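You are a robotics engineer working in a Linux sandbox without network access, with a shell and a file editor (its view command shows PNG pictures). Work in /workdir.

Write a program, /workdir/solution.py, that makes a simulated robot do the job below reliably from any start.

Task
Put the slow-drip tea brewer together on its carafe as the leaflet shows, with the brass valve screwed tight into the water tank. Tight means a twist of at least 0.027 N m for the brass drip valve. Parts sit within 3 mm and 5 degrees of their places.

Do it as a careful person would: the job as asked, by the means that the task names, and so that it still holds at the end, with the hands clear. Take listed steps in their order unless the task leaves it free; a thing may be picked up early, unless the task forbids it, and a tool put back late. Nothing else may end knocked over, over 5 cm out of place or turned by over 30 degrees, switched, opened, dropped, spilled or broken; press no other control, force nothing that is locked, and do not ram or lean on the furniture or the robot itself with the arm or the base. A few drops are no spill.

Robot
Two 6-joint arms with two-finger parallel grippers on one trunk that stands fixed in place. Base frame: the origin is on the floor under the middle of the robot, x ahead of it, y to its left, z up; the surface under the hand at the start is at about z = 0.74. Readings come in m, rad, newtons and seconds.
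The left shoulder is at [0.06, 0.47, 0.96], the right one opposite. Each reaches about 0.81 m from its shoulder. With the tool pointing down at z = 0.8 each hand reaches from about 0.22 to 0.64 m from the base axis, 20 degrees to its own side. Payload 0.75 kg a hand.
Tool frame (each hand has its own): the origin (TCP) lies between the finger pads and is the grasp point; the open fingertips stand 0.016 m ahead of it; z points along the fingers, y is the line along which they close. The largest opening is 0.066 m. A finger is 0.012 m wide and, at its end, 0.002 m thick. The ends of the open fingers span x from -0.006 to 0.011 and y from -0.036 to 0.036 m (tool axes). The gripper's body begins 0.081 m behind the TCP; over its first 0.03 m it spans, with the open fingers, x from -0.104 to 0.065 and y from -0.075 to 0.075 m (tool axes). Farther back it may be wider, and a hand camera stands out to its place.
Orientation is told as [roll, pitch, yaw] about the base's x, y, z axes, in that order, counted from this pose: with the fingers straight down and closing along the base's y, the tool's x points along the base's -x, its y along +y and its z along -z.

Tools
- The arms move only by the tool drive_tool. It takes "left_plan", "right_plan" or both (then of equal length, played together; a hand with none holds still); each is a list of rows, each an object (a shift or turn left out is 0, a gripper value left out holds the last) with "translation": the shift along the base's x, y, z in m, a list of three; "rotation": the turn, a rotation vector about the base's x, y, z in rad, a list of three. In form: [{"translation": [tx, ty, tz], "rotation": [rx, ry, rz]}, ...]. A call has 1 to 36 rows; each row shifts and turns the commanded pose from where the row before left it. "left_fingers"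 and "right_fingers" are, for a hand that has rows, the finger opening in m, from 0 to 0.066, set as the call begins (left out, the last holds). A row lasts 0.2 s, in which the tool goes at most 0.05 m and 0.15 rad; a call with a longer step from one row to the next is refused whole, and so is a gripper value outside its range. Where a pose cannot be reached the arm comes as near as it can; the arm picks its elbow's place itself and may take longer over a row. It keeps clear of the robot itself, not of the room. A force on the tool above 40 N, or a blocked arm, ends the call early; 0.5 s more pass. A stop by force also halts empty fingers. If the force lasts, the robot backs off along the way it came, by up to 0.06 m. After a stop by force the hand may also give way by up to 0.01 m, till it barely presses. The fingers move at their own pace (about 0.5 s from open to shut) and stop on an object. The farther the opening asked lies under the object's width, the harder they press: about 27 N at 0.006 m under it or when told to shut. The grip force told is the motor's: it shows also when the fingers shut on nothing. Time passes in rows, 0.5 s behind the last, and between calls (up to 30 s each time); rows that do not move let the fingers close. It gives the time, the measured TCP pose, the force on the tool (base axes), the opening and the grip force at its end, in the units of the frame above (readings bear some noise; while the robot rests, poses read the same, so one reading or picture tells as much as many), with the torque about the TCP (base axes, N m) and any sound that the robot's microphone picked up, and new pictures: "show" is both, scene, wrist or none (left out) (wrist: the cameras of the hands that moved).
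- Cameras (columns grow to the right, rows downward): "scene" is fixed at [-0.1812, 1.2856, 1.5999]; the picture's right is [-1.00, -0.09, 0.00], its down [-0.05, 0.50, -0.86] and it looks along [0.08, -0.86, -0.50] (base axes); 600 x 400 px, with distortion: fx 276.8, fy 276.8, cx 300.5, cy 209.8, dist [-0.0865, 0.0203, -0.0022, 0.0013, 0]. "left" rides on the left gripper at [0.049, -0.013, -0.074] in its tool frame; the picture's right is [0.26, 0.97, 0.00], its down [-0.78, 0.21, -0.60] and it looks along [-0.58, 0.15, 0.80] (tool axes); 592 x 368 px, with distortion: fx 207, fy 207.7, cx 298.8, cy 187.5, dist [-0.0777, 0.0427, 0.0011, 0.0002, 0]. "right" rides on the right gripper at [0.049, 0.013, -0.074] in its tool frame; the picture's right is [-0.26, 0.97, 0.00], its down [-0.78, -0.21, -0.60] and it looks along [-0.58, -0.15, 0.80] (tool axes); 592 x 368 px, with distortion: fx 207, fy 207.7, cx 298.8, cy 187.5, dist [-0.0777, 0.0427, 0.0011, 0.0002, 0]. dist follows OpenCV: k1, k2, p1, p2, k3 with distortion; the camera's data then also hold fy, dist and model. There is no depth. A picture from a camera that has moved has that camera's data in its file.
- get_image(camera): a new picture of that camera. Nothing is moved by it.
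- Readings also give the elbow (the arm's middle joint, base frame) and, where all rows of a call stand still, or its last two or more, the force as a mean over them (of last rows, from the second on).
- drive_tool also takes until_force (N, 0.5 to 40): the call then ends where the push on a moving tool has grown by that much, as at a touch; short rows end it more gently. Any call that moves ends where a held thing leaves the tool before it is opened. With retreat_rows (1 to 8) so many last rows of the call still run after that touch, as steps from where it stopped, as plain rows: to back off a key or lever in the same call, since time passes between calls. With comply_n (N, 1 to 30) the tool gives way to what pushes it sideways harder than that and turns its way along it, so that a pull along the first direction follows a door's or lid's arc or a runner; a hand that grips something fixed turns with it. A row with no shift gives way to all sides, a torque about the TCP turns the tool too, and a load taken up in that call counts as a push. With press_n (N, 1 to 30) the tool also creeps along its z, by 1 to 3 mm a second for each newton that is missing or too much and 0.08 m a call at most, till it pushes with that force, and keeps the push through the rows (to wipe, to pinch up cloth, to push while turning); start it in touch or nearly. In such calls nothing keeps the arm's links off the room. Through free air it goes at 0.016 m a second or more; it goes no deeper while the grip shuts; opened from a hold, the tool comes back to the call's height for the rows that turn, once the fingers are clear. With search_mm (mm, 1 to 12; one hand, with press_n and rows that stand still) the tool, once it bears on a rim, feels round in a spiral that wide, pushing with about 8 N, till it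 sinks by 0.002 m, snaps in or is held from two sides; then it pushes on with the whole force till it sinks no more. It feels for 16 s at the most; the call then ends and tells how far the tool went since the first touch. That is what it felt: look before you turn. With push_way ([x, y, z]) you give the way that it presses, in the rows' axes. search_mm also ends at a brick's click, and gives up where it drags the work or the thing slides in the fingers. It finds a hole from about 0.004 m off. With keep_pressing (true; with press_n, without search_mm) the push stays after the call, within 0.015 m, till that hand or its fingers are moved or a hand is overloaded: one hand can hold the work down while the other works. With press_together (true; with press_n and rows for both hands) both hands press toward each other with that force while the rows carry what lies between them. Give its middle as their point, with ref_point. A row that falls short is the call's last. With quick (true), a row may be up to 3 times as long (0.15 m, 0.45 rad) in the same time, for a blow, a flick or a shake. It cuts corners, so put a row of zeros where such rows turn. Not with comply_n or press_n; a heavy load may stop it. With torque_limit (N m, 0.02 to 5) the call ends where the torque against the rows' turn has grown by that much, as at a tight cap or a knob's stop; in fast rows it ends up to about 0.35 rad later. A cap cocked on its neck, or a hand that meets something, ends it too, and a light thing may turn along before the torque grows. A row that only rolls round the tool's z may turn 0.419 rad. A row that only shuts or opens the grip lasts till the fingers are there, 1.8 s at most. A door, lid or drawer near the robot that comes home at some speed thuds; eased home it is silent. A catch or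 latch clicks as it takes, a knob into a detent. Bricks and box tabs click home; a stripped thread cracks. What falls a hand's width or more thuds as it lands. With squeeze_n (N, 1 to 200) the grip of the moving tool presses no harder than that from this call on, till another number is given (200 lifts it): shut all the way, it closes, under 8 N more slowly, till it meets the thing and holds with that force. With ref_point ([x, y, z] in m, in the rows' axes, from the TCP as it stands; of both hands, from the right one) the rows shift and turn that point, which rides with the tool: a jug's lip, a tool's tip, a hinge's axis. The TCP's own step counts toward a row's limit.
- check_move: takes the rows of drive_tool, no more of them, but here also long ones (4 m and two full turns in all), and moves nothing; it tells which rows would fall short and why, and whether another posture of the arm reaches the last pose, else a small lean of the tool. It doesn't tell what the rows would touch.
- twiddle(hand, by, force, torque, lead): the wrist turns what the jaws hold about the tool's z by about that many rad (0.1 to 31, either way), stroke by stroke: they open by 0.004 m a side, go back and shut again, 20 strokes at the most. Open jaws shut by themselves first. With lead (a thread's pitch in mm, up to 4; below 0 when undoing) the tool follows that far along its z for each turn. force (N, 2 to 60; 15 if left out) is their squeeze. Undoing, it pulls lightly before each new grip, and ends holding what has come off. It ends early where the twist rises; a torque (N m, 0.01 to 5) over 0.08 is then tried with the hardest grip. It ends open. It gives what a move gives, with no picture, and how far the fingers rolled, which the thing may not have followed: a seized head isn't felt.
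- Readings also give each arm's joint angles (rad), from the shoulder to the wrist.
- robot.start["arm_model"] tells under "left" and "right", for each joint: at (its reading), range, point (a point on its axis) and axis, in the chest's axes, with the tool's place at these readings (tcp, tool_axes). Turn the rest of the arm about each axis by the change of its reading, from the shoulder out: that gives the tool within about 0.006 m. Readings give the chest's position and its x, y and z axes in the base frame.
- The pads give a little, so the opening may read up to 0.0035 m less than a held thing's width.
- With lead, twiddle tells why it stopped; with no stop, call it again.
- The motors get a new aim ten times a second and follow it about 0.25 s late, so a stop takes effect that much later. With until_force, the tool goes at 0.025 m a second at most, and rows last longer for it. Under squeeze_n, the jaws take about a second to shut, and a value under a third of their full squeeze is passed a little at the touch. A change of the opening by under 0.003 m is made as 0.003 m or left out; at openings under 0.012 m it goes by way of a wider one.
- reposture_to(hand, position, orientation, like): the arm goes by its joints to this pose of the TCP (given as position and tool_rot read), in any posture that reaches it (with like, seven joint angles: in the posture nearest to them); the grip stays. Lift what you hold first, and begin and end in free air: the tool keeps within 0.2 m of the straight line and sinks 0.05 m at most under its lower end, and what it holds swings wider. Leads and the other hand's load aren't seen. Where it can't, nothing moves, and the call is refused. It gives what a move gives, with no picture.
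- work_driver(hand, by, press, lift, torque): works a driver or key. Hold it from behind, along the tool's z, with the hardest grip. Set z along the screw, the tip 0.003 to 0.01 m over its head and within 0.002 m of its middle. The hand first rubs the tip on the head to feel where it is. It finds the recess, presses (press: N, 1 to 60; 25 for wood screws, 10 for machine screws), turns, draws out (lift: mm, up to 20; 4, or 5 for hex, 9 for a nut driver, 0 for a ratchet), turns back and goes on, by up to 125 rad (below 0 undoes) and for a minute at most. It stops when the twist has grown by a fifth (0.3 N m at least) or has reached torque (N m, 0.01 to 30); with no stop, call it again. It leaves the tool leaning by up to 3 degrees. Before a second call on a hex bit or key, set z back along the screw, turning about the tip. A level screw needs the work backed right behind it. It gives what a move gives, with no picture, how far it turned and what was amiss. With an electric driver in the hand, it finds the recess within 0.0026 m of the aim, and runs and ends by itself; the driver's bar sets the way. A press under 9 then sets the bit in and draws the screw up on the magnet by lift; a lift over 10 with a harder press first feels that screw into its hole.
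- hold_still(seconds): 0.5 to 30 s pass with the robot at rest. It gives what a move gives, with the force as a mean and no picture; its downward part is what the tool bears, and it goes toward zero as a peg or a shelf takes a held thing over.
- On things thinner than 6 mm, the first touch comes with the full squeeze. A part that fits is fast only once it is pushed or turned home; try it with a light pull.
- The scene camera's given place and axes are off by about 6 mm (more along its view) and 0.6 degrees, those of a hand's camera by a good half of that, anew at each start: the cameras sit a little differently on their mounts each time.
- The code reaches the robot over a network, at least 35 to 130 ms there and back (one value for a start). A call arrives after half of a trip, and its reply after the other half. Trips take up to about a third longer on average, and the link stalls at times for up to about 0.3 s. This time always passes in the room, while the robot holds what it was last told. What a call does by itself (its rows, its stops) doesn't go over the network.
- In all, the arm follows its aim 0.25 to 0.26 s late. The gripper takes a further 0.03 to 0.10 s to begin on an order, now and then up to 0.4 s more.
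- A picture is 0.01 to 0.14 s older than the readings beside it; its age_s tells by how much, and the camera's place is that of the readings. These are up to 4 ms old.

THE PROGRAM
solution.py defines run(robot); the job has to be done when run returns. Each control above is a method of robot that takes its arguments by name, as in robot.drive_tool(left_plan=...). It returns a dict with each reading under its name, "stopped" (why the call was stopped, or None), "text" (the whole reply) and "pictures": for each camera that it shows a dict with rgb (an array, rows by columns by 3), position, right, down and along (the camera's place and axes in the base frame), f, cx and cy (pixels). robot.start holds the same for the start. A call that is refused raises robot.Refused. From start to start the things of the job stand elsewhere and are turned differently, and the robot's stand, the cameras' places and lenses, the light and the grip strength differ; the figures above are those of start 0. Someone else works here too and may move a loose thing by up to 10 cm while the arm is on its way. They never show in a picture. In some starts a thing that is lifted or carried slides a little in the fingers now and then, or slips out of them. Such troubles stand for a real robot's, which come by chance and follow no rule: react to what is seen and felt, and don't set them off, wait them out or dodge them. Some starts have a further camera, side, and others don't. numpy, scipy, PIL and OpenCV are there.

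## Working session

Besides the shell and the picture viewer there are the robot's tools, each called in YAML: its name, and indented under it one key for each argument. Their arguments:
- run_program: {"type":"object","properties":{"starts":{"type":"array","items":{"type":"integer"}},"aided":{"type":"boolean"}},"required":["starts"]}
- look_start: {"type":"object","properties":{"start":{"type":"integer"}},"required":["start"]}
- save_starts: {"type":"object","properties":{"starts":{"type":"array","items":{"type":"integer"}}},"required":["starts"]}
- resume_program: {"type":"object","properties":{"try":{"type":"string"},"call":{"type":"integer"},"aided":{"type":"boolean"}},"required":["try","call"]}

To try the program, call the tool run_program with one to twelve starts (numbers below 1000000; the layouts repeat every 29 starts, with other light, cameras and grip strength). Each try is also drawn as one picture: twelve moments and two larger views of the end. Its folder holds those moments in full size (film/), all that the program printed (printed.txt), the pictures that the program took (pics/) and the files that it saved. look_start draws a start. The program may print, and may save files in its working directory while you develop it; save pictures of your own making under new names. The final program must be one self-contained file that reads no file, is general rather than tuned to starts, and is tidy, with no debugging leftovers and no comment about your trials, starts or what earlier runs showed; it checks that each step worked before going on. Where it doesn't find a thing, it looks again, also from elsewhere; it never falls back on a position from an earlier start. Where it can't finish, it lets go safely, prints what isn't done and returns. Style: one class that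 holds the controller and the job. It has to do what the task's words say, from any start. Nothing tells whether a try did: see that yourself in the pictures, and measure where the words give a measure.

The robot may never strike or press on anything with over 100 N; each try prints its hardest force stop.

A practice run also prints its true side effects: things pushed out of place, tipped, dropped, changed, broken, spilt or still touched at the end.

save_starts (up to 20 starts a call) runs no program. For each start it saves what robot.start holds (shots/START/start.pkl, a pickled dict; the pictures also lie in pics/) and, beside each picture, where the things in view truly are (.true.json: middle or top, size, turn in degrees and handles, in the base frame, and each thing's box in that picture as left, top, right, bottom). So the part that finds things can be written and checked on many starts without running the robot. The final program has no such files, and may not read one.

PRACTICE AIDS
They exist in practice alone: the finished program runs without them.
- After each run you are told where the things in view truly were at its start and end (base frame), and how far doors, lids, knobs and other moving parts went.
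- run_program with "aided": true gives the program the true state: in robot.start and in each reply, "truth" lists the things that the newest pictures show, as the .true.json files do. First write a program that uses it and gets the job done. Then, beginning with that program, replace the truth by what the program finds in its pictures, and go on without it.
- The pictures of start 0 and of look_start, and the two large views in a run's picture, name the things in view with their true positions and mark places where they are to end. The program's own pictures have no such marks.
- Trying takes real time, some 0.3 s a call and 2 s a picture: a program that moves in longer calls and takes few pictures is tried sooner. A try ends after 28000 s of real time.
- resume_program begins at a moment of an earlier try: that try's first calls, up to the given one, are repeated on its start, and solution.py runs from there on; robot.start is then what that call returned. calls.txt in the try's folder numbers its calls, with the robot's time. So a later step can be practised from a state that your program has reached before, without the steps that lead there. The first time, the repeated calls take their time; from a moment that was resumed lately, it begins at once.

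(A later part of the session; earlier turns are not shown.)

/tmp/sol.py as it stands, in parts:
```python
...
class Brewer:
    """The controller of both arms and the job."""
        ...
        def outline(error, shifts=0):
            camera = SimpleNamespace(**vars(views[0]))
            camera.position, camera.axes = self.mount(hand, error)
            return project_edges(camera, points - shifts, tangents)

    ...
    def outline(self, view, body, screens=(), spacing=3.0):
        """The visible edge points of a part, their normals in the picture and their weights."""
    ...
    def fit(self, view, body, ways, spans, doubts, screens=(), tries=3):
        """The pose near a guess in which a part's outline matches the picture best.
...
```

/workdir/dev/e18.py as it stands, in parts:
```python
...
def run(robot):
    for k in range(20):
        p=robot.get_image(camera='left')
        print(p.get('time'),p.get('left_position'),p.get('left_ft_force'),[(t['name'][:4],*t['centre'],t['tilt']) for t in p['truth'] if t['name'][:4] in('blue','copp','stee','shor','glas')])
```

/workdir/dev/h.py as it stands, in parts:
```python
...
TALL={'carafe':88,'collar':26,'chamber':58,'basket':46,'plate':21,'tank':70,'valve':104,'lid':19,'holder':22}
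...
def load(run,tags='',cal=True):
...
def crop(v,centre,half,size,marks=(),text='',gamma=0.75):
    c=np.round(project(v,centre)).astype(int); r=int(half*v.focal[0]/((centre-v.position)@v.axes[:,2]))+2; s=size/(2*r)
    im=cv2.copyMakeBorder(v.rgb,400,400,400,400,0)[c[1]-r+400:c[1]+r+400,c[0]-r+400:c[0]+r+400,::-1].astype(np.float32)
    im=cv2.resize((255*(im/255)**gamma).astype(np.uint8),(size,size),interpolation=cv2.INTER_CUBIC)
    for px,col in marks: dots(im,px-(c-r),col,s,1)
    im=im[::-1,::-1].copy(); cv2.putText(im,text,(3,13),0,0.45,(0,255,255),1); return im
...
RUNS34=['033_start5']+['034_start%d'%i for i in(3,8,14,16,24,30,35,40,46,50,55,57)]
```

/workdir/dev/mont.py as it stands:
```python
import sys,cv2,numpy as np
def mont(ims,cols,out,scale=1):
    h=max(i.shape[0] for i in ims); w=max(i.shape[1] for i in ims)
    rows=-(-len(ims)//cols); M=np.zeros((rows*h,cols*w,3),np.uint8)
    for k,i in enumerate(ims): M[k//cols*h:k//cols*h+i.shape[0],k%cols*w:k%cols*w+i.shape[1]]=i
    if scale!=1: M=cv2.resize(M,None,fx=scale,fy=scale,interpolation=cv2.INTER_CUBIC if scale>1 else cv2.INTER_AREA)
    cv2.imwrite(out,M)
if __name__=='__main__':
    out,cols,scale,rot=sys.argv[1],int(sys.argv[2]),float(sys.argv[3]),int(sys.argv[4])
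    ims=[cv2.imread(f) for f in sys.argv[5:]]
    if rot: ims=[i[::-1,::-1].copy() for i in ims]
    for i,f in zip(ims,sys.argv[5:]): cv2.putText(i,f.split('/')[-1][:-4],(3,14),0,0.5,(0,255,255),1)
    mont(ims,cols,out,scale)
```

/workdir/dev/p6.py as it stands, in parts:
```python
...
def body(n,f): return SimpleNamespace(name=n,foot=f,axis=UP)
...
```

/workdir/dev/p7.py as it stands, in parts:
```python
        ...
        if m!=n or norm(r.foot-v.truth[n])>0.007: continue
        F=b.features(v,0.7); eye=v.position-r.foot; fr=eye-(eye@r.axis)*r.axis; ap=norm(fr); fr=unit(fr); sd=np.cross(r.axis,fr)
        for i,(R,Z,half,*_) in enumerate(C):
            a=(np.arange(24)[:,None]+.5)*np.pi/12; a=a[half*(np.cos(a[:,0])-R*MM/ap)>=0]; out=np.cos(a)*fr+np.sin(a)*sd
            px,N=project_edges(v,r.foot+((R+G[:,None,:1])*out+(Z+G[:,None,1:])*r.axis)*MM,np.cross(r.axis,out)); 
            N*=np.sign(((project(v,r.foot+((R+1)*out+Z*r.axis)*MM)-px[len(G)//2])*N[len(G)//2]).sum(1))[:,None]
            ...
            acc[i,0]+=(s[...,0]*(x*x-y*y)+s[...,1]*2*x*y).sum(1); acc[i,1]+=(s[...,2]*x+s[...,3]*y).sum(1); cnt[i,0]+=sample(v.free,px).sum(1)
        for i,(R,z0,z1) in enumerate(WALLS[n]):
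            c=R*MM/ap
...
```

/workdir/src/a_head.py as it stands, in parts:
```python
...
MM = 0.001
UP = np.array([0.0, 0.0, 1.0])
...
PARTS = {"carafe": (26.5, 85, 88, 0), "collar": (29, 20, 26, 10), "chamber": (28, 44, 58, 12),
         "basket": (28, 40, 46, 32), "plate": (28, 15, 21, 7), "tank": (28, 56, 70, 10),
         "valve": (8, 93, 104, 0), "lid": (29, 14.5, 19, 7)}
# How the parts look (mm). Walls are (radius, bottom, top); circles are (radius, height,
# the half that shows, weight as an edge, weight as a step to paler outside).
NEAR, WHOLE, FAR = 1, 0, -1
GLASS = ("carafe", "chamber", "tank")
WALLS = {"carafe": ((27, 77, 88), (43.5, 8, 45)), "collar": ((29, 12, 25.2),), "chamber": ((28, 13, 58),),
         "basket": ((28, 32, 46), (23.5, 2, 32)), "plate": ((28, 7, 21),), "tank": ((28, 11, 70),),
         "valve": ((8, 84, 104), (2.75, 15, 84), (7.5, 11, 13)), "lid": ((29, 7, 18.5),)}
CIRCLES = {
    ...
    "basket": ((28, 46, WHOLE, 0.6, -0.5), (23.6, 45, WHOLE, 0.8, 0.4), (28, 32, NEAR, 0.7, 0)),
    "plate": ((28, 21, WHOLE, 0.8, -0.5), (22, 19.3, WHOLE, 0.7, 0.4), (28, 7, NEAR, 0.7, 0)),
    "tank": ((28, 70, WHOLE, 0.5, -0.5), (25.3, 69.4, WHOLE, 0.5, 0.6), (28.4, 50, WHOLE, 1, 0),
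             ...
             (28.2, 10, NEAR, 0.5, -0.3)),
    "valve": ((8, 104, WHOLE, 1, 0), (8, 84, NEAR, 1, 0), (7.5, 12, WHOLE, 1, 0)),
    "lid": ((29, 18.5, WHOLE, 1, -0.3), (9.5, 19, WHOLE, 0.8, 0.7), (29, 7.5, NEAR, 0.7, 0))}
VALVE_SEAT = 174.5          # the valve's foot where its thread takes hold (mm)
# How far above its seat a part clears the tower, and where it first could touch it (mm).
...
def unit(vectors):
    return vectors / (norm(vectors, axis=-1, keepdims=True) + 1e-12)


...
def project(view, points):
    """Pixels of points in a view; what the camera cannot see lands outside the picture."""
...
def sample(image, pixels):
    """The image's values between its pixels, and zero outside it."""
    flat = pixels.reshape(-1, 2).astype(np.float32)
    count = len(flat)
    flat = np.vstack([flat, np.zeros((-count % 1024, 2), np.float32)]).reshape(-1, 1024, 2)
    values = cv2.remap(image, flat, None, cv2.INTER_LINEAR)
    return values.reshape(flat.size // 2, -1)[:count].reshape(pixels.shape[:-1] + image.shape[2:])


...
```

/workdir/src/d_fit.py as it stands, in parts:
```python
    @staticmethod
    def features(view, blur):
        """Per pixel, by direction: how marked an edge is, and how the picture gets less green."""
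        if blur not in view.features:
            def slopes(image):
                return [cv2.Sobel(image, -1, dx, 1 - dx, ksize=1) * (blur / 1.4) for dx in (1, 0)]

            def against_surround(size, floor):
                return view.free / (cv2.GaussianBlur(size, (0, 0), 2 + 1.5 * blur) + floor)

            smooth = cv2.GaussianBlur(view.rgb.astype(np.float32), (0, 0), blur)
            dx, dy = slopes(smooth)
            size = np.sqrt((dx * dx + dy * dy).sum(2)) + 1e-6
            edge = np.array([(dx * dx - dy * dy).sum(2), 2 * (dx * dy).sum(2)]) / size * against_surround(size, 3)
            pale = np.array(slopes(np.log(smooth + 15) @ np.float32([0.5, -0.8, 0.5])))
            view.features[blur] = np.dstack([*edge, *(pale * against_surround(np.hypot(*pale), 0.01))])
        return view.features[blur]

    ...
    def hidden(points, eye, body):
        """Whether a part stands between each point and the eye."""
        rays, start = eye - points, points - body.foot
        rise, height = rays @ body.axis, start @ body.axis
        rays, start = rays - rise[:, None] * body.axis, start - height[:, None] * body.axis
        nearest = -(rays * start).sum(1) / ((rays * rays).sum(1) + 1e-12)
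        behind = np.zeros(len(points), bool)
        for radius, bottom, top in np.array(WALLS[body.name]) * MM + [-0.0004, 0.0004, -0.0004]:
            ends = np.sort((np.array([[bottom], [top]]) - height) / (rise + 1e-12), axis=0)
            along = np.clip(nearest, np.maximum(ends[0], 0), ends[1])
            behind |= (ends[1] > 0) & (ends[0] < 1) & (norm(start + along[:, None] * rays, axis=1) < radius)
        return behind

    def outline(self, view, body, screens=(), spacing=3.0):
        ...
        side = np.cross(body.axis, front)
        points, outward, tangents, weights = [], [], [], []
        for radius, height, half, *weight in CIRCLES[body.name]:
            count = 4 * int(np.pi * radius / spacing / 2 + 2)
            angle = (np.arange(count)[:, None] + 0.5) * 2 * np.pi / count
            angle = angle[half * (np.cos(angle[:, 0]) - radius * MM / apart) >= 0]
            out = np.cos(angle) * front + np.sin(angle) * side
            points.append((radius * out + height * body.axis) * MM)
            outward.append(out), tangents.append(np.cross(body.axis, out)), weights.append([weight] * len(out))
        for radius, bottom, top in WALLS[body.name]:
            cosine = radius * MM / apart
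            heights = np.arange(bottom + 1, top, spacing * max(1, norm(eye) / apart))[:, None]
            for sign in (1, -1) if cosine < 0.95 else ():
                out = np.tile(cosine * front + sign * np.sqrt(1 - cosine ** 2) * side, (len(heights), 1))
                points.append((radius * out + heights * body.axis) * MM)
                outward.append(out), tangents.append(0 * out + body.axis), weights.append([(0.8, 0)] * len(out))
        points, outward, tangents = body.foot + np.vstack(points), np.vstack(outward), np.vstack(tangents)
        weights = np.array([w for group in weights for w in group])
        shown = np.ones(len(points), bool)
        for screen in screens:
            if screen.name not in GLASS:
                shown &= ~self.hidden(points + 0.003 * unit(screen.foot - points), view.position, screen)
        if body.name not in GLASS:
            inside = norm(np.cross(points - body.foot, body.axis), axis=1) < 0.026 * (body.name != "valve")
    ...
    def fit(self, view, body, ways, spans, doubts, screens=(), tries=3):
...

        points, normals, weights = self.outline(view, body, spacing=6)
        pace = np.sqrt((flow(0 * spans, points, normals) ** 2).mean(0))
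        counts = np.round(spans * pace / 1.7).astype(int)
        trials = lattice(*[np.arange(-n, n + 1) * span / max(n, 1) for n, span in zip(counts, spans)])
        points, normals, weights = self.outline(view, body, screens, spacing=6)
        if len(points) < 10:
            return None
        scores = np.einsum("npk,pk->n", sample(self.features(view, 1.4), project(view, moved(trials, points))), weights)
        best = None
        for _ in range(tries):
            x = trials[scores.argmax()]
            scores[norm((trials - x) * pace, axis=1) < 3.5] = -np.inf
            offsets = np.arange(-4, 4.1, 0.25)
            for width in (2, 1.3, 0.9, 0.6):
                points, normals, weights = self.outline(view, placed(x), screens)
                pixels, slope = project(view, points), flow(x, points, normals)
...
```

View /workdir/pics/m.png

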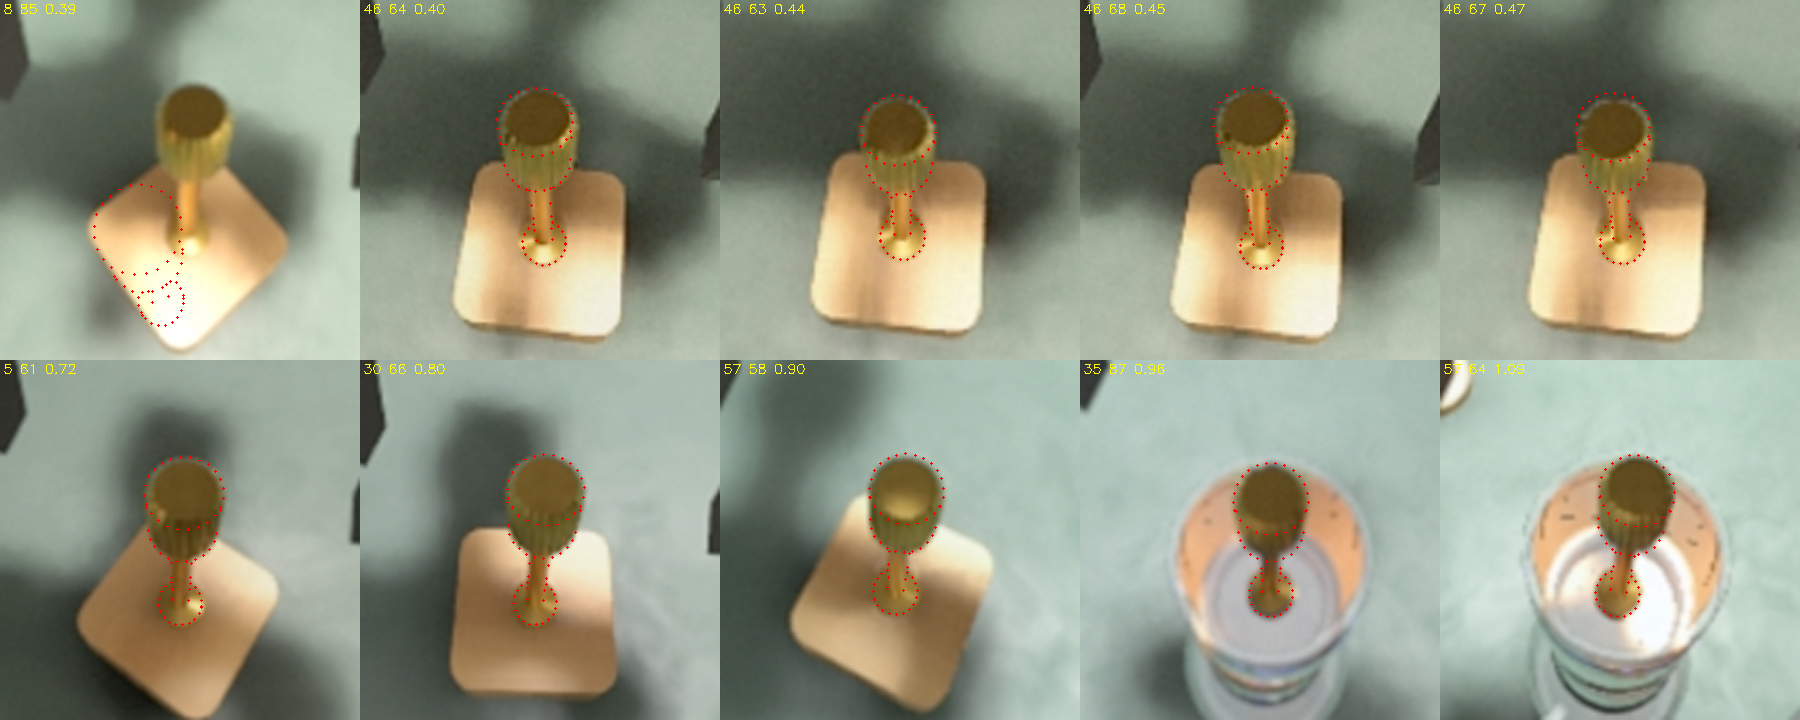

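```bash
cd /workdir && python - <<'E'
s=open('src/a_head.py').read()
s=s.replace('''WALLS = {"carafe": ((27, 77, 88), (43.5, 8, 45)), "collar": ((29, 12, 25.2),), "chamber": ((28, 13, 58),),
         "basket": ((28, 32, 46), (23.5, 2, 32)), "plate": ((28, 7, 21),), "tank": ((28, 11, 70),),
         "valve": ((8, 84, 104), (2.75, 15, 84), (7.5, 11, 13)), "lid": ((29, 7, 18.5),)}''','''PALE, RED, YELLOW = (0.5, -0.8, 0.5), (1, -0.7, -0.3), (0.5, 0.5, -1)
TINTS = {"plate": RED, "lid": RED, "valve": YELLOW}
WALLS = {"carafe": ((27, 77, 88, 0.5, 0), (43.5, 8, 45, 0.5, 0)), "collar": ((29, 12, 25.2, 0.8, 0),),
         "chamber": ((28, 13, 58, 0.5, 0),), "basket": ((28, 32, 46, 0.6, 0), (23.5, 2, 32, 0.6, 0)),
         "plate": ((28, 7, 21, 0.6, -0.6),), "tank": ((28, 11, 70, 0.5, 0),),
         "valve": ((7.7, 85, 103, 0.4, -0.8), (2.75, 15, 84, 0.3, -0.8), (7.5, 11, 13, 0.3, -0.8)),
         "lid": ((29, 7, 18.5, 0.6, -0.6),)}''')
s=s.replace('''"valve": ((8, 104, WHOLE, 1, 0), (8, 84, NEAR, 1, 0), (7.5, 12, WHOLE, 1, 0)),
    "lid": ((29, 18.5, WHOLE, 1, -0.3), (9.5, 19, WHOLE, 0.8, 0.7), (29, 7.5, NEAR, 0.7, 0))}''','''"valve": ((7.2, 103.8, FAR, 0.4, -0.8), (7, 104, NEAR, 0.5, 0), (7.5, 84, NEAR, 0.4, -0.8), (7.5, 12, WHOLE, 0.3, -0.8)),
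    "lid": ((29, 18.5, FAR, 0.6, -0.6), (29, 18.5, NEAR, 0.8, 0), (9.5, 19, WHOLE, 1, 0), (29, 7.5, NEAR, 0.5, -0.6))}''')
s=s.replace('''"plate": ((28, 21, WHOLE, 0.8, -0.5), (22, 19.3, WHOLE, 0.7, 0.4), (28, 7, NEAR, 0.7, 0)),''','''"plate": ((28, 21, FAR, 0.6, -0.6), (28, 21, NEAR, 0.7, -0.3), (22, 19.3, WHOLE, 0.7, -0.4), (28, 7, NEAR, 0.5, -0.6)),''')
s=s.replace('''    flat = np.vstack([flat, np.zeros((-count % 1024, 2), np.float32)]).reshape(-1, 1024, 2)''','''    flat = np.vstack([flat, np.zeros((1024 - count % 1024, 2), np.float32)]).reshape(-1, 1024, 2)''')
open('src/a_head.py','w').write(s)
s=open('src/d_fit.py').read()
s=s.replace('def features(view, blur):','def features(view, name, blur):').replace('''        if blur not in view.features:''','''        tint = TINTS.get(name, PALE)
        if (tint, blur) not in view.features:''').replace('np.float32([0.5, -0.8, 0.5])','np.float32(tint)').replace('view.features[blur]','view.features[tint, blur]')
s=s.replace('self.features(view, ','self.features(view, body.name, ')
s=s.replace('np.array(WALLS[body.name]) * MM','np.array(WALLS[body.name])[:, :3] * MM').replace('for radius, bottom, top in WALLS[body.name]:','for radius, bottom, top, *weight in WALLS[body.name]:').replace('[(0.8, 0)] * len(out)','[weight] * len(out)')
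open('src/d_fit.py','w').write(s)
E
cd dev; export OMP_NUM_THREADS=1 OPENBLAS_NUM_THREADS=1; sed -i 's/b.features(v,0.7)/b.features(v,n,0.7)/; s/(R,z0,z1) in enum/(R,z0,z1,*_) in enum/; s/^            px,N=project_edges(v,r.foot+((R+G/            if not len(a): continue\n&/' p7.py; python p6.py | grep -E "valve|lid|plate"; python p7.py
```

```text
plate 0 44 [ 0.3  0.2 -0.4] [1.9 1.3 1.2] score [101.3 107.7 121.1] tilt [0.4 1. ] 0.07s []
plate 1 11 [ 0.1 -0.7 -1.3] [1.1 1.3 1.3] score [112.8 115.4 123. ] tilt [0.4 1. ] 0.07s []
valve 0 20 [-0.2  0.6 -1.4] [2.  1.2 0.8] score [71.  73.8 88.9] tilt [0.3 1.1] 0.05s []
valve 1 9 [-1.  -1.6 -2.3] [2.  1.3 1. ] score [106.2 108.6 118.3] tilt [0.4 0.7] 0.05s []
lid 0 29 [ 1.  -0.3  0.5] [2.2 1.9 1.2] score [110.4 130.4 148.2] tilt [0.2 0.7] 0.06s []
lid 1 8 [-1.1 -0.9 -0.8] [2.  1.2 1.2] score [110.3 116.  121.1] tilt [0.5 0.7] 0.06s []
carafe (27, 88, 0, 0.5, -0.6) -> (27.2, 88.0) e 0.94 p -0.90
carafe (24, 87.5, 0, 0.5, 0.7) -> (24.0, 87.7) e 1.23 p 0.98
carafe (41, 6, -1, 0.5, -0.6) -> (40.6, 6.4) e 1.22 p -0.97
carafe (42, 0, 1, 1, -0.5) -> (42.6, 1.0) e 1.32 p -0.69
carafe (43.5, 46, 1, 1, 0) -> (43.7, 46.7) e 0.64 p -0.37
carafe (27.5, 77, 1, 1, 0) -> (27.7, 77.0) e 0.80 p 0.72
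   wall (27, 77, 88, 0.5, 0) -> 26.8 e 0.79 p -0.76
   wall (43.5, 8, 45, 0.5, 0) -> 41.5 e nan p nan
collar (29, 25.2, 0, 1, 0) -> (28.9, 25.4) e 1.39 p 0.28
collar (17.3, 24.3, 0, 0.7, 0.4) -> (17.3, 24.3) e 1.18 p 0.87
collar (29, 12, 1, 0.7, 0) -> (28.8, 11.0) e 1.33 p 0.64
collar (19.5, 26, -1, 1, 0.5) -> (17.5, 24.1) e 1.09 p 1.08
   wall (29, 12, 25.2, 0.8, 0) -> 28.8 e 1.43 p 0.47
chamber (28, 58, 0, 0.5, -0.6) -> (28.0, 58.3) e 0.91 p -0.84
chamber (25.4, 57.4, 0, 0.5, 0.7) -> (25.2, 57.2) e 1.17 p 1.01
chamber (25.5, 15.5, -1, 0.5, -0.7) -> (25.3, 16.0) e 1.41 p -1.20
chamber (12, 15.5, 0, 0.5, 0.7) -> (12.0, 15.6) e 1.17 p 1.07
chamber (28.2, 12.5, 1, 0.5, -0.4) -> (28.4, 12.5) e 1.51 p -0.90
chamber (17, 11, 0, 1, 0.5) -> (16.9, 11.3) e 0.93 p 0.49
   wall (28, 13, 58, 0.5, 0) -> 28.4 e 1.12 p -0.28
basket (28, 46, 0, 0.6, -0.5) -> (27.9, 46.0) e 1.14 p -0.82
basket (23.6, 45, 0, 0.8, 0.4) -> (23.6, 45.0) e 1.52 p 0.94
basket (28, 32, 1, 0.7, 0) -> (28.0, 31.8) e 1.06 p -0.03
   wall (28, 32, 46, 0.6, 0) -> 28.0 e 1.20 p -0.55
   wall (23.5, 2, 32, 0.6, 0) -> 22.7 e 0.60 p 0.26
plate (28, 21, -1, 0.6, -0.6) -> (28.0, 21.1) e 1.49 p -1.62
plate (28, 21, 1, 0.7, -0.3) -> (27.9, 21.3) e 1.40 p -0.60
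plate (22, 19.3, 0, 0.7, -0.4) -> (21.9, 19.1) e 1.14 p -1.27
plate (28, 7, 1, 0.5, -0.6) -> (27.9, 6.3) e 0.94 p -1.44
plate (22, 4, -1, 1, 0) -> (21.6, 4.3) e 0.94 p 0.99
   wall (28, 7, 21, 0.6, -0.6) -> 28.1 e 1.28 p -1.61
tank (28, 70, 0, 0.5, -0.5) -> (27.9, 70.1) e 0.85 p -0.74
tank (25.3, 69.4, 0, 0.5, 0.6) -> (25.1, 69.2) e 1.06 p 0.89
tank (28.4, 50, 0, 1, 0) -> (28.6, 49.8) e 1.07 p -0.15
tank (28.4, 53.6, 0, 1, 0) -> (28.4, 53.9) e 1.06 p 0.12
tank (25.6, 12.5, -1, 0.5, -0.6) -> (25.4, 13.2) e 1.09 p -0.93
tank (8.6, 13.3, 0, 1, 0) -> (8.6, 13.5) e 0.97 p 0.82
tank (28.2, 10, 1, 0.5, -0.3) -> (28.3, 10.1) e 1.46 p -0.89
   wall (28, 11, 70, 0.5, 0) -> 28.3 e 1.08 p -0.25
valve (7.2, 103.8, -1, 0.4, -0.8) -> (6.8, 103.6) e 1.28 p -1.80
valve (7, 104, 1, 0.5, 0) -> (6.5, 104.8) e 0.62 p -0.45
valve (7.5, 84, 1, 0.4, -0.8) -> (7.2, 84.6) e 0.93 p -1.12
valve (7.5, 12, 0, 0.3, -0.8) -> (7.9, 11.9) e 0.69 p -1.27
valve (7, 104, 0, 1, 0) -> (6.6, 105.1) e 1.06 p -1.11
valve (8, 102.5, 0, 1, 0) -> (6.8, 104.5) e 1.03 p -1.12
valve (2.75, 16, 1, 1, 0) -> (2.3, 16.2) e 0.26 p -0.79
valve (7.5, 13, -1, 1, 0) -> (8.2, 12.9) e 0.61 p -1.09
valve (7.5, 11, 1, 1, 0) -> (8.4, 11.0) e 1.01 p -1.24
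   wall (7.7, 85, 103, 0.4, -0.8) -> 8.2 e 1.36 p -1.25
   wall (2.75, 15, 84, 0.3, -0.8) -> 2.5 e 0.53 p -0.84
   wall (7.5, 11, 13, 0.3, -0.8) -> 8.2 e 0.96 p -1.13
lid (29, 18.5, -1, 0.6, -0.6) -> (29.1, 18.2) e 1.64 p -1.56
lid (29, 18.5, 1, 0.8, 0) -> (29.1, 18.7) e 1.31 p -0.75
lid (9.5, 19, 0, 1, 0) -> (9.6, 19.2) e 1.67 p -0.43
lid (29, 7.5, 1, 0.5, -0.6) -> (28.9, 7.2) e 1.14 p -1.50
   wall (29, 7, 18.5, 0.6, -0.6) -> 28.9 e 1.62 p -1.35/workdir/dev/p7.py:20: RuntimeWarning: invalid value encountered in sqrt
  out=c*fr+sg*np.sqrt(1-c*c)*sd; px,N=project_edges(v,r.foot+((R+g[:,None,None])*out+np.linspace(z0+1,z1-1,8)[:,None]*r.axis)*MM,r.axis); N*=np.sign(((px[-1]-px[0])*N[0]).sum(-1))[:,None]
```

```bash
cd /workdir && python - <<'E'
s=open('src/a_head.py').read()
i,j=s.index('# How the parts look'),s.index('VALVE_SEAT = ')
s=s[:i]+'''# How the parts look (mm). Walls are (radius, bottom, top), circles (radius, height, the half
# that shows). Two weights follow: for any edge there, and for the tint's rise outward across it.
NEAR, WHOLE, FAR = 1, 0, -1
GLASS = ("carafe", "chamber", "tank")
PALE, RED, YELLOW = (0.5, -0.8, 0.5), (1, -0.7, -0.3), (0.5, 0.5, -1)
TINTS = {"plate": RED, "lid": RED, "valve": YELLOW}
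WALLS = {
    "carafe": ((27, 77, 88, 0.4, -0.4), (43.7, 8, 45, 0.5, 0)),
    "collar": ((28.9, 11, 25.3, 0.8, 0),),
    "chamber": ((28.2, 13, 58, 0.6, 0),),
    "basket": ((28, 32, 46, 0.6, -0.3), (22.7, 2, 32, 0.3, 0)),
    "plate": ((28, 7, 21, 0.5, -0.7),),
    "tank": ((28.2, 11, 70, 0.6, 0),),
    "valve": ((8, 85, 103, 0.6, -0.6), (2.5, 15, 84, 0.2, -0.5), (8, 11, 13, 0.4, -0.6)),
    "lid": ((29, 7, 18.5, 0.6, -0.6),)}
CIRCLES = {
    "carafe": ((26.9, 88, WHOLE, 0.5, -0.6), (23.7, 87.7, WHOLE, 0.6, 0.6), (40.3, 6.5, FAR, 0.5, -0.5),
               (42.3, 1.5, NEAR, 0.5, -0.3)),
    "collar": ((28.9, 25.3, WHOLE, 1, 0), (17.3, 24.3, WHOLE, 0.6, 0.4), (28.8, 11, NEAR, 0.7, 0.2)),
    "chamber": ((28.1, 58.1, WHOLE, 0.5, -0.5), (25.4, 57.2, WHOLE, 0.5, 0.6), (25.5, 15.8, FAR, 0.5, -0.6),
                (12.1, 15.4, WHOLE, 0.5, 0.6), (28.5, 12.3, NEAR, 0.6, -0.4)),
    "basket": ((28, 46, WHOLE, 0.6, -0.5), (23.6, 45, WHOLE, 0.7, 0.5), (28, 31.8, NEAR, 0.7, 0)),
    "plate": ((28, 21.1, FAR, 0.6, -0.6), (28, 21.2, NEAR, 0.7, -0.3), (21.9, 19.1, WHOLE, 0.5, -0.6),
              (27.9, 6.4, NEAR, 0.4, -0.7)),
    "tank": ((28, 70.1, WHOLE, 0.5, -0.5), (25.2, 69.3, WHOLE, 0.5, 0.5), (28.6, 49.9, WHOLE, 0.8, 0),
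             (28.5, 53.9, WHOLE, 0.8, 0), (25.5, 13.1, FAR, 0.5, -0.5), (8.6, 13.5, WHOLE, 0.6, 0.5),
             (28.3, 10.1, NEAR, 0.6, -0.4)),
    "valve": ((6.7, 104, FAR, 0.5, -0.8), (6.5, 104, NEAR, 0.4, -0.2), (7.2, 84, NEAR, 0.4, -0.6),
              (8, 11.3, WHOLE, 0.4, -0.7)),
    "lid": ((29, 18.2, FAR, 0.6, -0.6), (29, 18.6, NEAR, 0.7, -0.3), (9.6, 19.1, WHOLE, 1, 0),
            (28.9, 7.2, NEAR, 0.5, -0.6))}
'''+s[j:]
open('src/a_head.py','w').write(s)
E
cd dev; export OMP_NUM_THREADS=1 OPENBLAS_NUM_THREADS=1;  python p6.py
cat > p9.py <<'E'
from h import *
from multiprocessing import Pool
W=np.vstack([np.eye(3),np.eye(3)[:2]])
def body(n,f,a=UP): return SimpleNamespace(name=n,foot=f,axis=a)
def go(run):
    b,V=load(run,'^(shut|aside|near|down)'); out=[]; rng=np.random.default_rng(0)
    for v in V:
        n=v.tag.split()[-1]; l=v.meta['load']; P,Q=v.tool
        if v.gap<0.01: continue
        t=time.process_time(); f=v.truth[n]
        h=b.fit(v,body(n,P+Q@(l.foot*[1,0,1]+rng.uniform(-0.008,0.008,3)*[1,0,1]),Q@l.axis),np.vstack([Q.T,Q.T[:2]]),[0.012,0,0.016,0,0.2],[0.01,0.001,0.01,0.02,0.1]); t=time.process_time()-t
        top=None
        if v.meta['built'] and f[2]>0.81 and n!='carafe':
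            m=[x for x in v.meta['built'] if x!='valve'][-1]
            if m in v.truth and norm(v.truth[m][:2]-f[:2])<0.06:
                top=b.fit(v,body(m,v.truth[m]+np.r_[rng.uniform(-0.006,0.006,2),0]),W,[0.012,0.012,0.003,0,0],[0.01,0.01,0.003,0.015,0.015],[h])
        v.features={}; out.append((n,v,h,top,t))
    return out
if __name__=='__main__':
    cv2.setNumThreads(1)
    with Pool(2) as p: D=sum(p.map(go,RUNS34),[])
    pickle.dump(D,open('/tmp/E.pkl','wb'))
    for n in PARTS:
        S=[(v,r,t) for m,v,r,_,t in D if m==n]
        d=np.array([(r.foot-v.truth[n])@v.tool[1] for v,r,t in S])*1e3; sc=np.array([r.score for v,r,t in S]); tl=np.degrees([np.arccos(r.axis[2]) for v,r,t in S])-[v.raw[n]['tilt'] for v,r,t in S]
        print(n,len(d),np.median(d,0),d.std(0),'score',(np.percentile(sc,[0,10,50])*100),'tilt',np.percentile(tl,[0,50,100]),'y',np.percentile([(r.foot+r.axis*PARTS[n][1]*MM-v.tool[0])@v.tool[1][:,1]*1e3 for v,r,t in S],[0,50,100]),'%.2fs'%np.mean([t for v,r,t in S]),[(v.run[9:],v.k) for (v,r,t),e in zip(S,d) if norm(e)>7])
        for tag in('aside','near'):
            S=[(v,r,top) for m,v,r,top,t in D if m==n and top and v.tag.startswith(tag)]
            if not S: continue
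            def loc(v,e): y=v.tool[1][:,1]; x=unit(np.cross(y,UP)); return np.array([e@x,e@y,e[2]])*1e3
            e=np.array([loc(v,r.foot-top.foot-top.axis*TALL[top.name]*MM-(v.truth[n]-v.truth[top.name]-UP*TALL[top.name]*MM)) for v,r,top in S])
            print('     ',tag,len(e),e.mean(0),e.std(0),'score',np.percentile([t.score*100 for v,r,t in S],[0,50]),'seen',np.percentile([t.seen for v,r,t in S],[0,50]),'sd',np.percentile([np.sqrt(np.diag(t.spread)[:2].sum())*1e3 for v,r,t in S],[50,100]),[(v.run[9:],v.k,x.round(1).tolist()) for (v,r,t),x in zip(S,e) if norm(x[:2])>2])
E
python p9.py
```

```text
carafe 0 46 [-1.8  0.2  2.6] [1.5 1.5 1. ] score [ 62.7  80.4 100.4] tilt [0.4 1. ] 0.10s []
collar 0 36 [-0.6  0.1 -0.3] [1.9 0.8 1.8] score [76.5 87.7 99.3] tilt [0.4 1.8] 0.08s []
collar 1 12 [-1.4 -0.5  0.2] [1.5 0.8 0.8] score [118.4 129.  140.8] tilt [0.6 1.1] 0.07s []
chamber 0 33 [ 0.9 -0.5 -1.5] [1.4 1.4 1.3] score [ 89.6  97.3 105.8] tilt [0.3 0.7] 0.12s []
chamber 1 12 [ 1.1 -1.2 -1.1] [1.8 1.9 1.2] score [74.3 83.6 91.4] tilt [0.4 0.8] 0.09s []
basket 0 33 [-0.7 -0.1 -0.3] [1.5 1.  1.7] score [ 78.4  94.9 105.9] tilt [0.5 1.1] 0.09s []
basket 1 12 [-0.2 -1.  -0.7] [1.6 0.8 1.1] score [88.2 94.7 99.8] tilt [0.3 0.5] 0.08s []
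plate 0 44 [ 0.3  0.3 -0.6] [1.9 1.4 1.1] score [101.3 109.9 124.6] tilt [0.5 0.9] 0.09s []
plate 1 11 [ 0.2 -0.6 -1. ] [1.1 1.3 1.2] score [114.8 119.5 126.3] tilt [0.3 1. ] 0.08s []
tank 0 36 [ 1.1  0.4 -0.3] [1.2 1.5 1.6] score [ 70.5  83.  102.9] tilt [0.3 0.8] 0.14s []
tank 1 9 [ 0.3 -0.2 -0.7] [1.7 1.2 0.8] score [70.  70.4 78.1] tilt [0.5 0.9] 0.12s []
valve 0 20 [-0.4  0.1 -0.6] [2.1 1.2 0.6] score [82.1 82.8 92.6] tilt [0.4 0.7] 0.06s []
valve 1 9 [-0.7 -1.5 -1.5] [2.  1.3 0.9] score [109.4 110.2 124. ] tilt [0.4 0.7] 0.06s []
lid 0 29 [ 0.8 -0.3  1. ] [2.2 1.9 1.2] score [ 99.  129.6 147.6] tilt [0.2 0.6] 0.08s []
lid 1 8 [-1.2 -0.8 -0.4] [1.9 1.2 1.3] score [111.1 114.5 118.8] tilt [0.5 0.8] 0.07s []
carafe 55 [ 0.4 -0.6 -1.8] [1.8 1.2 1.1] score [64.8 83.  97. ] tilt [-0.9  0.4  1.1] y [-0.6  0.2  1.3] 0.14s []
collar 58 [-0.3 -0.9  0.1] [1.7 1.3 1.5] score [ 83.9  96.6 124.3] tilt [-0.7  0.3  6.4] y [-0.5  0.1  0.9] 0.07s []
      aside 12 [ 0.6  0.1 -2.3] [0.8 0.4 1.6] score [62.  90.3] seen [110.5 133.5] sd [0.2 0.3] []
      near 12 [ 0.9  0.  -1.2] [0.8 0.5 0.6] score [64.  79.3] seen [40.2 57.8] sd [1.1 1.7] [('8', 32, [2.8, 0.7, -1.7])]
chamber 60 [-1.3  0.1  0.8] [1.6 1.  1.2] score [48.8 77.8 99.6] tilt [-0.9  0.4  1.4] y [-0.8  0.2  1.1] 0.11s []
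      aside 12 [ 1.6  0.2 -1. ] [0.4 0.4 0.4] score [60.3 90.4] seen [100.4 124.8] sd [0.2 0.3] [('35', 49, [2.2, 0.3, -0.9]), ('55', 31, [2.6, -0.6, -1.7])]
      near 12 [ 1.   0.  -1.7] [2.2 0.9 2.5] score [64.9 83.5] seen [128.5 135.9] sd [0.3 0.3] [('5', 36, [2.1, -0.6, -0.7]), ('24', 52, [2.0, 1.0, -0.9]), ('35', 50, [2.1, 0.1, -1.4]), ('46', 32, [1.8, 1.6, -0.2]), ('50', 39, [-6.3, -2.1, -9.6]), ('55', 32, [2.5, -0.6, -2.5])]
basket 60 [ 0.  -1.  -0.1] [1.6 1.4 1.6] score [78.  83.  92.9] tilt [-1.   0.8  2.2] y [-0.6  0.3  1.1] 0.08s []
      aside 12 [-1.  -0.3  2.6] [0.8 0.5 0.3] score [ 85.3 118.8] seen [139.1 174.9] sd [0.1 0.4] [('40', 45, [-2.0, -0.3, 2.5]), ('46', 38, [-2.3, -0.8, 2.4]), ('55', 38, [-2.2, -0.1, 2.5])]
      near 12 [-2.6 -0.8  0.7] [2.6 0.5 1.4] score [65.9 76.2] seen [22.4 62. ] sd [0.4 0.8] [('5', 43, [-6.2, -1.0, -0.6]), ('8', 53, [-6.8, -1.3, -1.1]), ('46', 39, [-2.3, -0.5, 1.8]), ('50', 46, [-7.7, -1.9, -0.4]), ('55', 39, [-2.6, -0.1, 2.2])]
plate 78 [-0.8  0.2  0.4] [1.5 1.3 1.1] score [ 90.7 108.8 120.7] tilt [-0.8  0.6  4. ] y [-1.1  0.1  1.3] 0.08s []
      aside 15 [0.  0.2 0.1] [0.6 0.4 0.5] score [75.8 88.8] seen [73.4 98.1] sd [0.2 0.5] []
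      near 14 [-0.3  0.1 -0.5] [2.4 0.6 0.8] score [37.7 77.2] seen [ 9.8 66. ] sd [0.4 1.1] [('8', 67, [6.2, 1.1, -1.0]), ('14', 67, [-2.2, -0.0, -1.0]), ('46', 46, [-5.8, -1.0, -2.2])]
tank 58 [-1.   0.5  0.2] [1.3 1.  1.2] score [ 66.1  77.4 100.1] tilt [-0.9  0.4  0.9] y [-1.  -0.1  1.1] 0.16s []
      aside 10 [0.5 0.4 0.7] [0.9 0.5 0.6] score [47.5 70.3] seen [ 96.1 126. ] sd [0.3 0.5] [('8', 80, [2.1, 0.4, -0.6])]
      near 10 [ 0.6 -0.2  0.4] [0.6 0.5 0.5] score [45.5 58.2] seen [110.1 151.3] sd [0.3 0.4] []
valve 37 [ 0.1 -1.   1.9] [2.3 1.6 1.8] score [ 71.   86.1 106.5] tilt [-0.7  0.3  4.3] y [-0.4  0.3  1.3] 0.06s [('35', 84)]
      aside 9 [-0.1  0.3  1.6] [0.8 0.7 1.4] score [58.  69.2] seen [293.  296.7] sd [0.2 0.2] []
      near 9 [-3.3 -0.4  0.2] [2.  0.9 1.5] score [65.3 70. ] seen [207.2 219.3] sd [0.2 0.2] [('5', 64, [-3.2, -1.6, 2.1]), ('8', 88, [-3.3, -0.3, -1.4]), ('16', 88, [-6.9, -0.3, -0.5]), ('35', 85, [-3.3, -0.7, 0.5]), ('40', 74, [-2.5, -0.0, 1.2]), ('46', 71, [-3.9, -0.3, 0.6]), ('50', 70, [-4.2, -1.9, 0.6]), ('57', 62, [-3.6, 1.0, -2.9])]
lid 48 [-1.  -1.  -0.3] [2.  1.8 1.7] score [ 86.4 103.8 135.6] tilt [-1.6  0.6  3.3] y [-0.6 -0.1  0.8] 0.07s [('35', 100)]
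      aside 8 [-0.6 -0.3  1.9] [0.5 0.4 1.4] score [61. 80.] seen [198.4 251.6] sd [0.1 0.2] []
      near 8 [-1.2 -0.6 -0.2] [1.3 0.8 1.1] score [63.8 75.5] seen [ 67.6 124.4] sd [0.3 0.4] [('5', 81, [-3.7, -0.1, -0.3]), ('8', 105, [-2.0, -1.2, -1.3]), ('30', 86, [-2.3, -2.2, -0.5])]
```

```bash
cd /workdir && python - <<'E'
s=open('src/a_head.py').read()
s=s.replace('''((26.9, 88, WHOLE, 0.5, -0.6), (23.7, 87.7, WHOLE, 0.6, 0.6), (40.3, 6.5, FAR, 0.5, -0.5),
               (42.3, 1.5, NEAR, 0.5, -0.3))''','''((27.6, 88, WHOLE, 0.5, -0.6), (24.4, 87.7, WHOLE, 0.6, 0.6), (41.4, 4.3, FAR, 0.5, -0.5),
               (43.4, -0.8, NEAR, 0.5, -0.3))''').replace('((27, 77, 88, 0.4, -0.4), (43.7, 8, 45, 0.5, 0))','((27.6, 77, 88, 0.4, -0.4), (44.7, 8, 45, 0.5, 0))')
s=s.replace('''((28.1, 58.1, WHOLE, 0.5, -0.5), (25.4, 57.2, WHOLE, 0.5, 0.6), (25.5, 15.8, FAR, 0.5, -0.6),
                (12.1, 15.4, WHOLE, 0.5, 0.6), (28.5, 12.3, NEAR, 0.6, -0.4))''','''((27.7, 57.8, WHOLE, 0.5, -0.5), (25, 56.9, WHOLE, 0.5, 0.6), (25.1, 16.1, FAR, 0.5, -0.6),
                (11.9, 15.7, WHOLE, 0.5, 0.6), (28.1, 12.6, NEAR, 0.6, -0.4))''').replace('((28.2, 13, 58, 0.6, 0),)','((27.9, 13, 58, 0.6, 0),)')
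open('src/a_head.py','w').write(s)
E
cd dev; export OMP_NUM_THREADS=1 OPENBLAS_NUM_THREADS=1;  python p6.py | grep -E "carafe|chamber"; python p7.py carafe chamber valve 2>/dev/null | grep -v wall; python p9.py | grep aside | cut -c1-150
cat > p10.py <<'E'
from h import *
D=pickle.load(open('/tmp/E.pkl','rb')); b=Brewer.__new__(Brewer); ims=[]
for n,v,r,top,t in D:
    e=np.degrees(np.arccos(r.axis[2]))-v.raw[n]['tilt']
    if abs(e)>2.2 or r.score<0.62:
        print(v.run,v.k,v.tag,round(e,1),v.raw[n]['tilt'],round(r.score,2))
        ims.append(crop(v,r.foot+UP*TALL[n]*MM*0.6,0.045,300,[(project(v,b.outline(v,r)[0]),(0,0,255))],f'{v.run[9:]} {v.k} {v.tag} {e:.1f}'))
mont(ims[:12],6,'/workdir/pics/m.png')
E
python p10.py
```

```text
carafe 0 46 [-0.3 -0.5 -0.2] [1.8 1.5 1. ] score [ 62.7  80.3 100.6] tilt [0.4 1. ] 0.10s []
chamber 0 33 [ 0.  -0.1  0.4] [1.4 1.2 1.1] score [ 89.9  97.7 106.4] tilt [0.3 0.7] 0.12s []
chamber 1 12 [ 0.2 -0.8  0.6] [1.7 1.2 1. ] score [74.5 84.2 91.7] tilt [0.4 0.8] 0.09s []
carafe (27.6, 88, 0, 0.5, -0.6) -> (27.7, 88.0) e 0.94 p -0.90
carafe (24.4, 87.7, 0, 0.6, 0.6) -> (24.4, 87.7) e 1.23 p 0.98
carafe (41.4, 4.3, -1, 0.5, -0.5) -> (41.3, 4.6) e 1.22 p -0.97
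carafe (43.4, -0.8, 1, 0.5, -0.3) -> (43.6, -0.6) e 1.49 p -0.79
carafe (42, 0, 1, 1, -0.5) -> (43.7, 0.1) e 1.46 p -0.78
carafe (43.5, 46, 1, 1, 0) -> (44.6, 46.7) e 0.66 p -0.41
carafe (27.5, 77, 1, 1, 0) -> (28.2, 76.8) e 0.81 p 0.72
chamber (27.7, 57.8, 0, 0.5, -0.5) -> (27.7, 57.9) e 0.92 p -0.84
chamber (25, 56.9, 0, 0.5, 0.6) -> (24.9, 56.9) e 1.17 p 1.01
chamber (25.1, 16.1, -1, 0.5, -0.6) -> (25.0, 16.1) e 1.42 p -1.20
chamber (11.9, 15.7, 0, 0.5, 0.6) -> (11.9, 15.7) e 1.17 p 1.07
chamber (28.1, 12.6, 1, 0.6, -0.4) -> (28.2, 12.7) e 1.51 p -0.91
chamber (17, 11, 0, 1, 0.5) -> (16.8, 11.4) e 0.93 p 0.48
valve (6.7, 104, -1, 0.5, -0.8) -> (6.6, 103.6) e 1.35 p -1.83
valve (6.5, 104, 1, 0.4, -0.2) -> (6.5, 104.9) e 0.78 p -0.60
valve (7.2, 84, 1, 0.4, -0.6) -> (7.3, 84.3) e 0.98 p -1.08
valve (8, 11.3, 0, 0.4, -0.7) -> (8.1, 11.3) e 0.74 p -1.26
valve (7, 104, 0, 1, 0) -> (6.5, 104.8) e 1.13 p -1.17
valve (8, 102.5, 0, 1, 0) -> (6.5, 104.5) e 1.12 p -1.20
valve (2.75, 16, 1, 1, 0) -> (2.2, 16.0) e 0.26 p -0.78
valve (7.5, 13, -1, 1, 0) -> (8.1, 12.8) e 0.62 p -1.12
valve (7.5, 11, 1, 1, 0) -> (8.4, 10.5) e 1.02 p -1.29
      aside 12 [-0.2 -0.1  0.5] [0.9 0.5 1.6] score [58.5 91.3] seen [110.3 133.7] sd [0.2 0.3] []
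      aside 12 [0.6 0.1 0. ] [0.4 0.4 0.3] score [60.3 90.4] seen [100.4 124.8] sd [0.2 0.3] []
      aside 12 [-0.5 -0.1  0.5] [0.7 0.5 0.4] score [ 85.6 118.7] seen [137.9 174.9] sd [0.1 0.4] []
      aside 15 [0.  0.2 0.1] [0.6 0.4 0.5] score [75.8 88.8] seen [73.4 98.1] sd [0.2 0.5] []
      aside 10 [0.5 0.4 0.7] [0.9 0.5 0.6] score [47.5 70.3] seen [ 96.1 126. ] sd [0.3 0.5] [('8', 80, [2.1, 0.4, -0.6])]
      aside 9 [-0.1  0.3  1.6] [0.8 0.7 1.4] score [58.  69.2] seen [293.  296.7] sd [0.2 0.2] []
      aside 8 [-0.6 -0.3  1.9] [0.5 0.4 1.4] score [61. 80.] seen [198.4 251.6] sd [0.1 0.2] []
034_start16 38 aside chamber 1.3 0 0.48
034_start16 39 near chamber 1.4 0 0.56
034_start16 40 down chamber 0.9 0 0.57
034_start16 88 near valve 4.3 1 1.1
034_start24 71 shut plate 3.9 0 1.07
034_start24 72 aside plate 2.3 1 1.22
034_start24 75 near plate 3.2 0 1.17
034_start24 76 aside plate 2.3 0 1.22
034_start24 77 near plate 3.1 0 1.17
034_start30 31 aside collar 2.8 0 1.25
034_start35 69 shut plate 2.6 0 1.06
034_start35 70 aside plate 2.7 0 1.09
034_start35 71 near plate 2.2 1 1.08
034_start35 72 down plate 2.2 0 1.15
034_start40 33 down collar 6.4 0 1.03
034_start40 54 down plate 4.0 0 0.99
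034_start46 71 near valve 3.0 0 1.1
034_start57 62 near valve 3.0 0 1.12
034_start57 80 down lid 3.3 0 0.86
```

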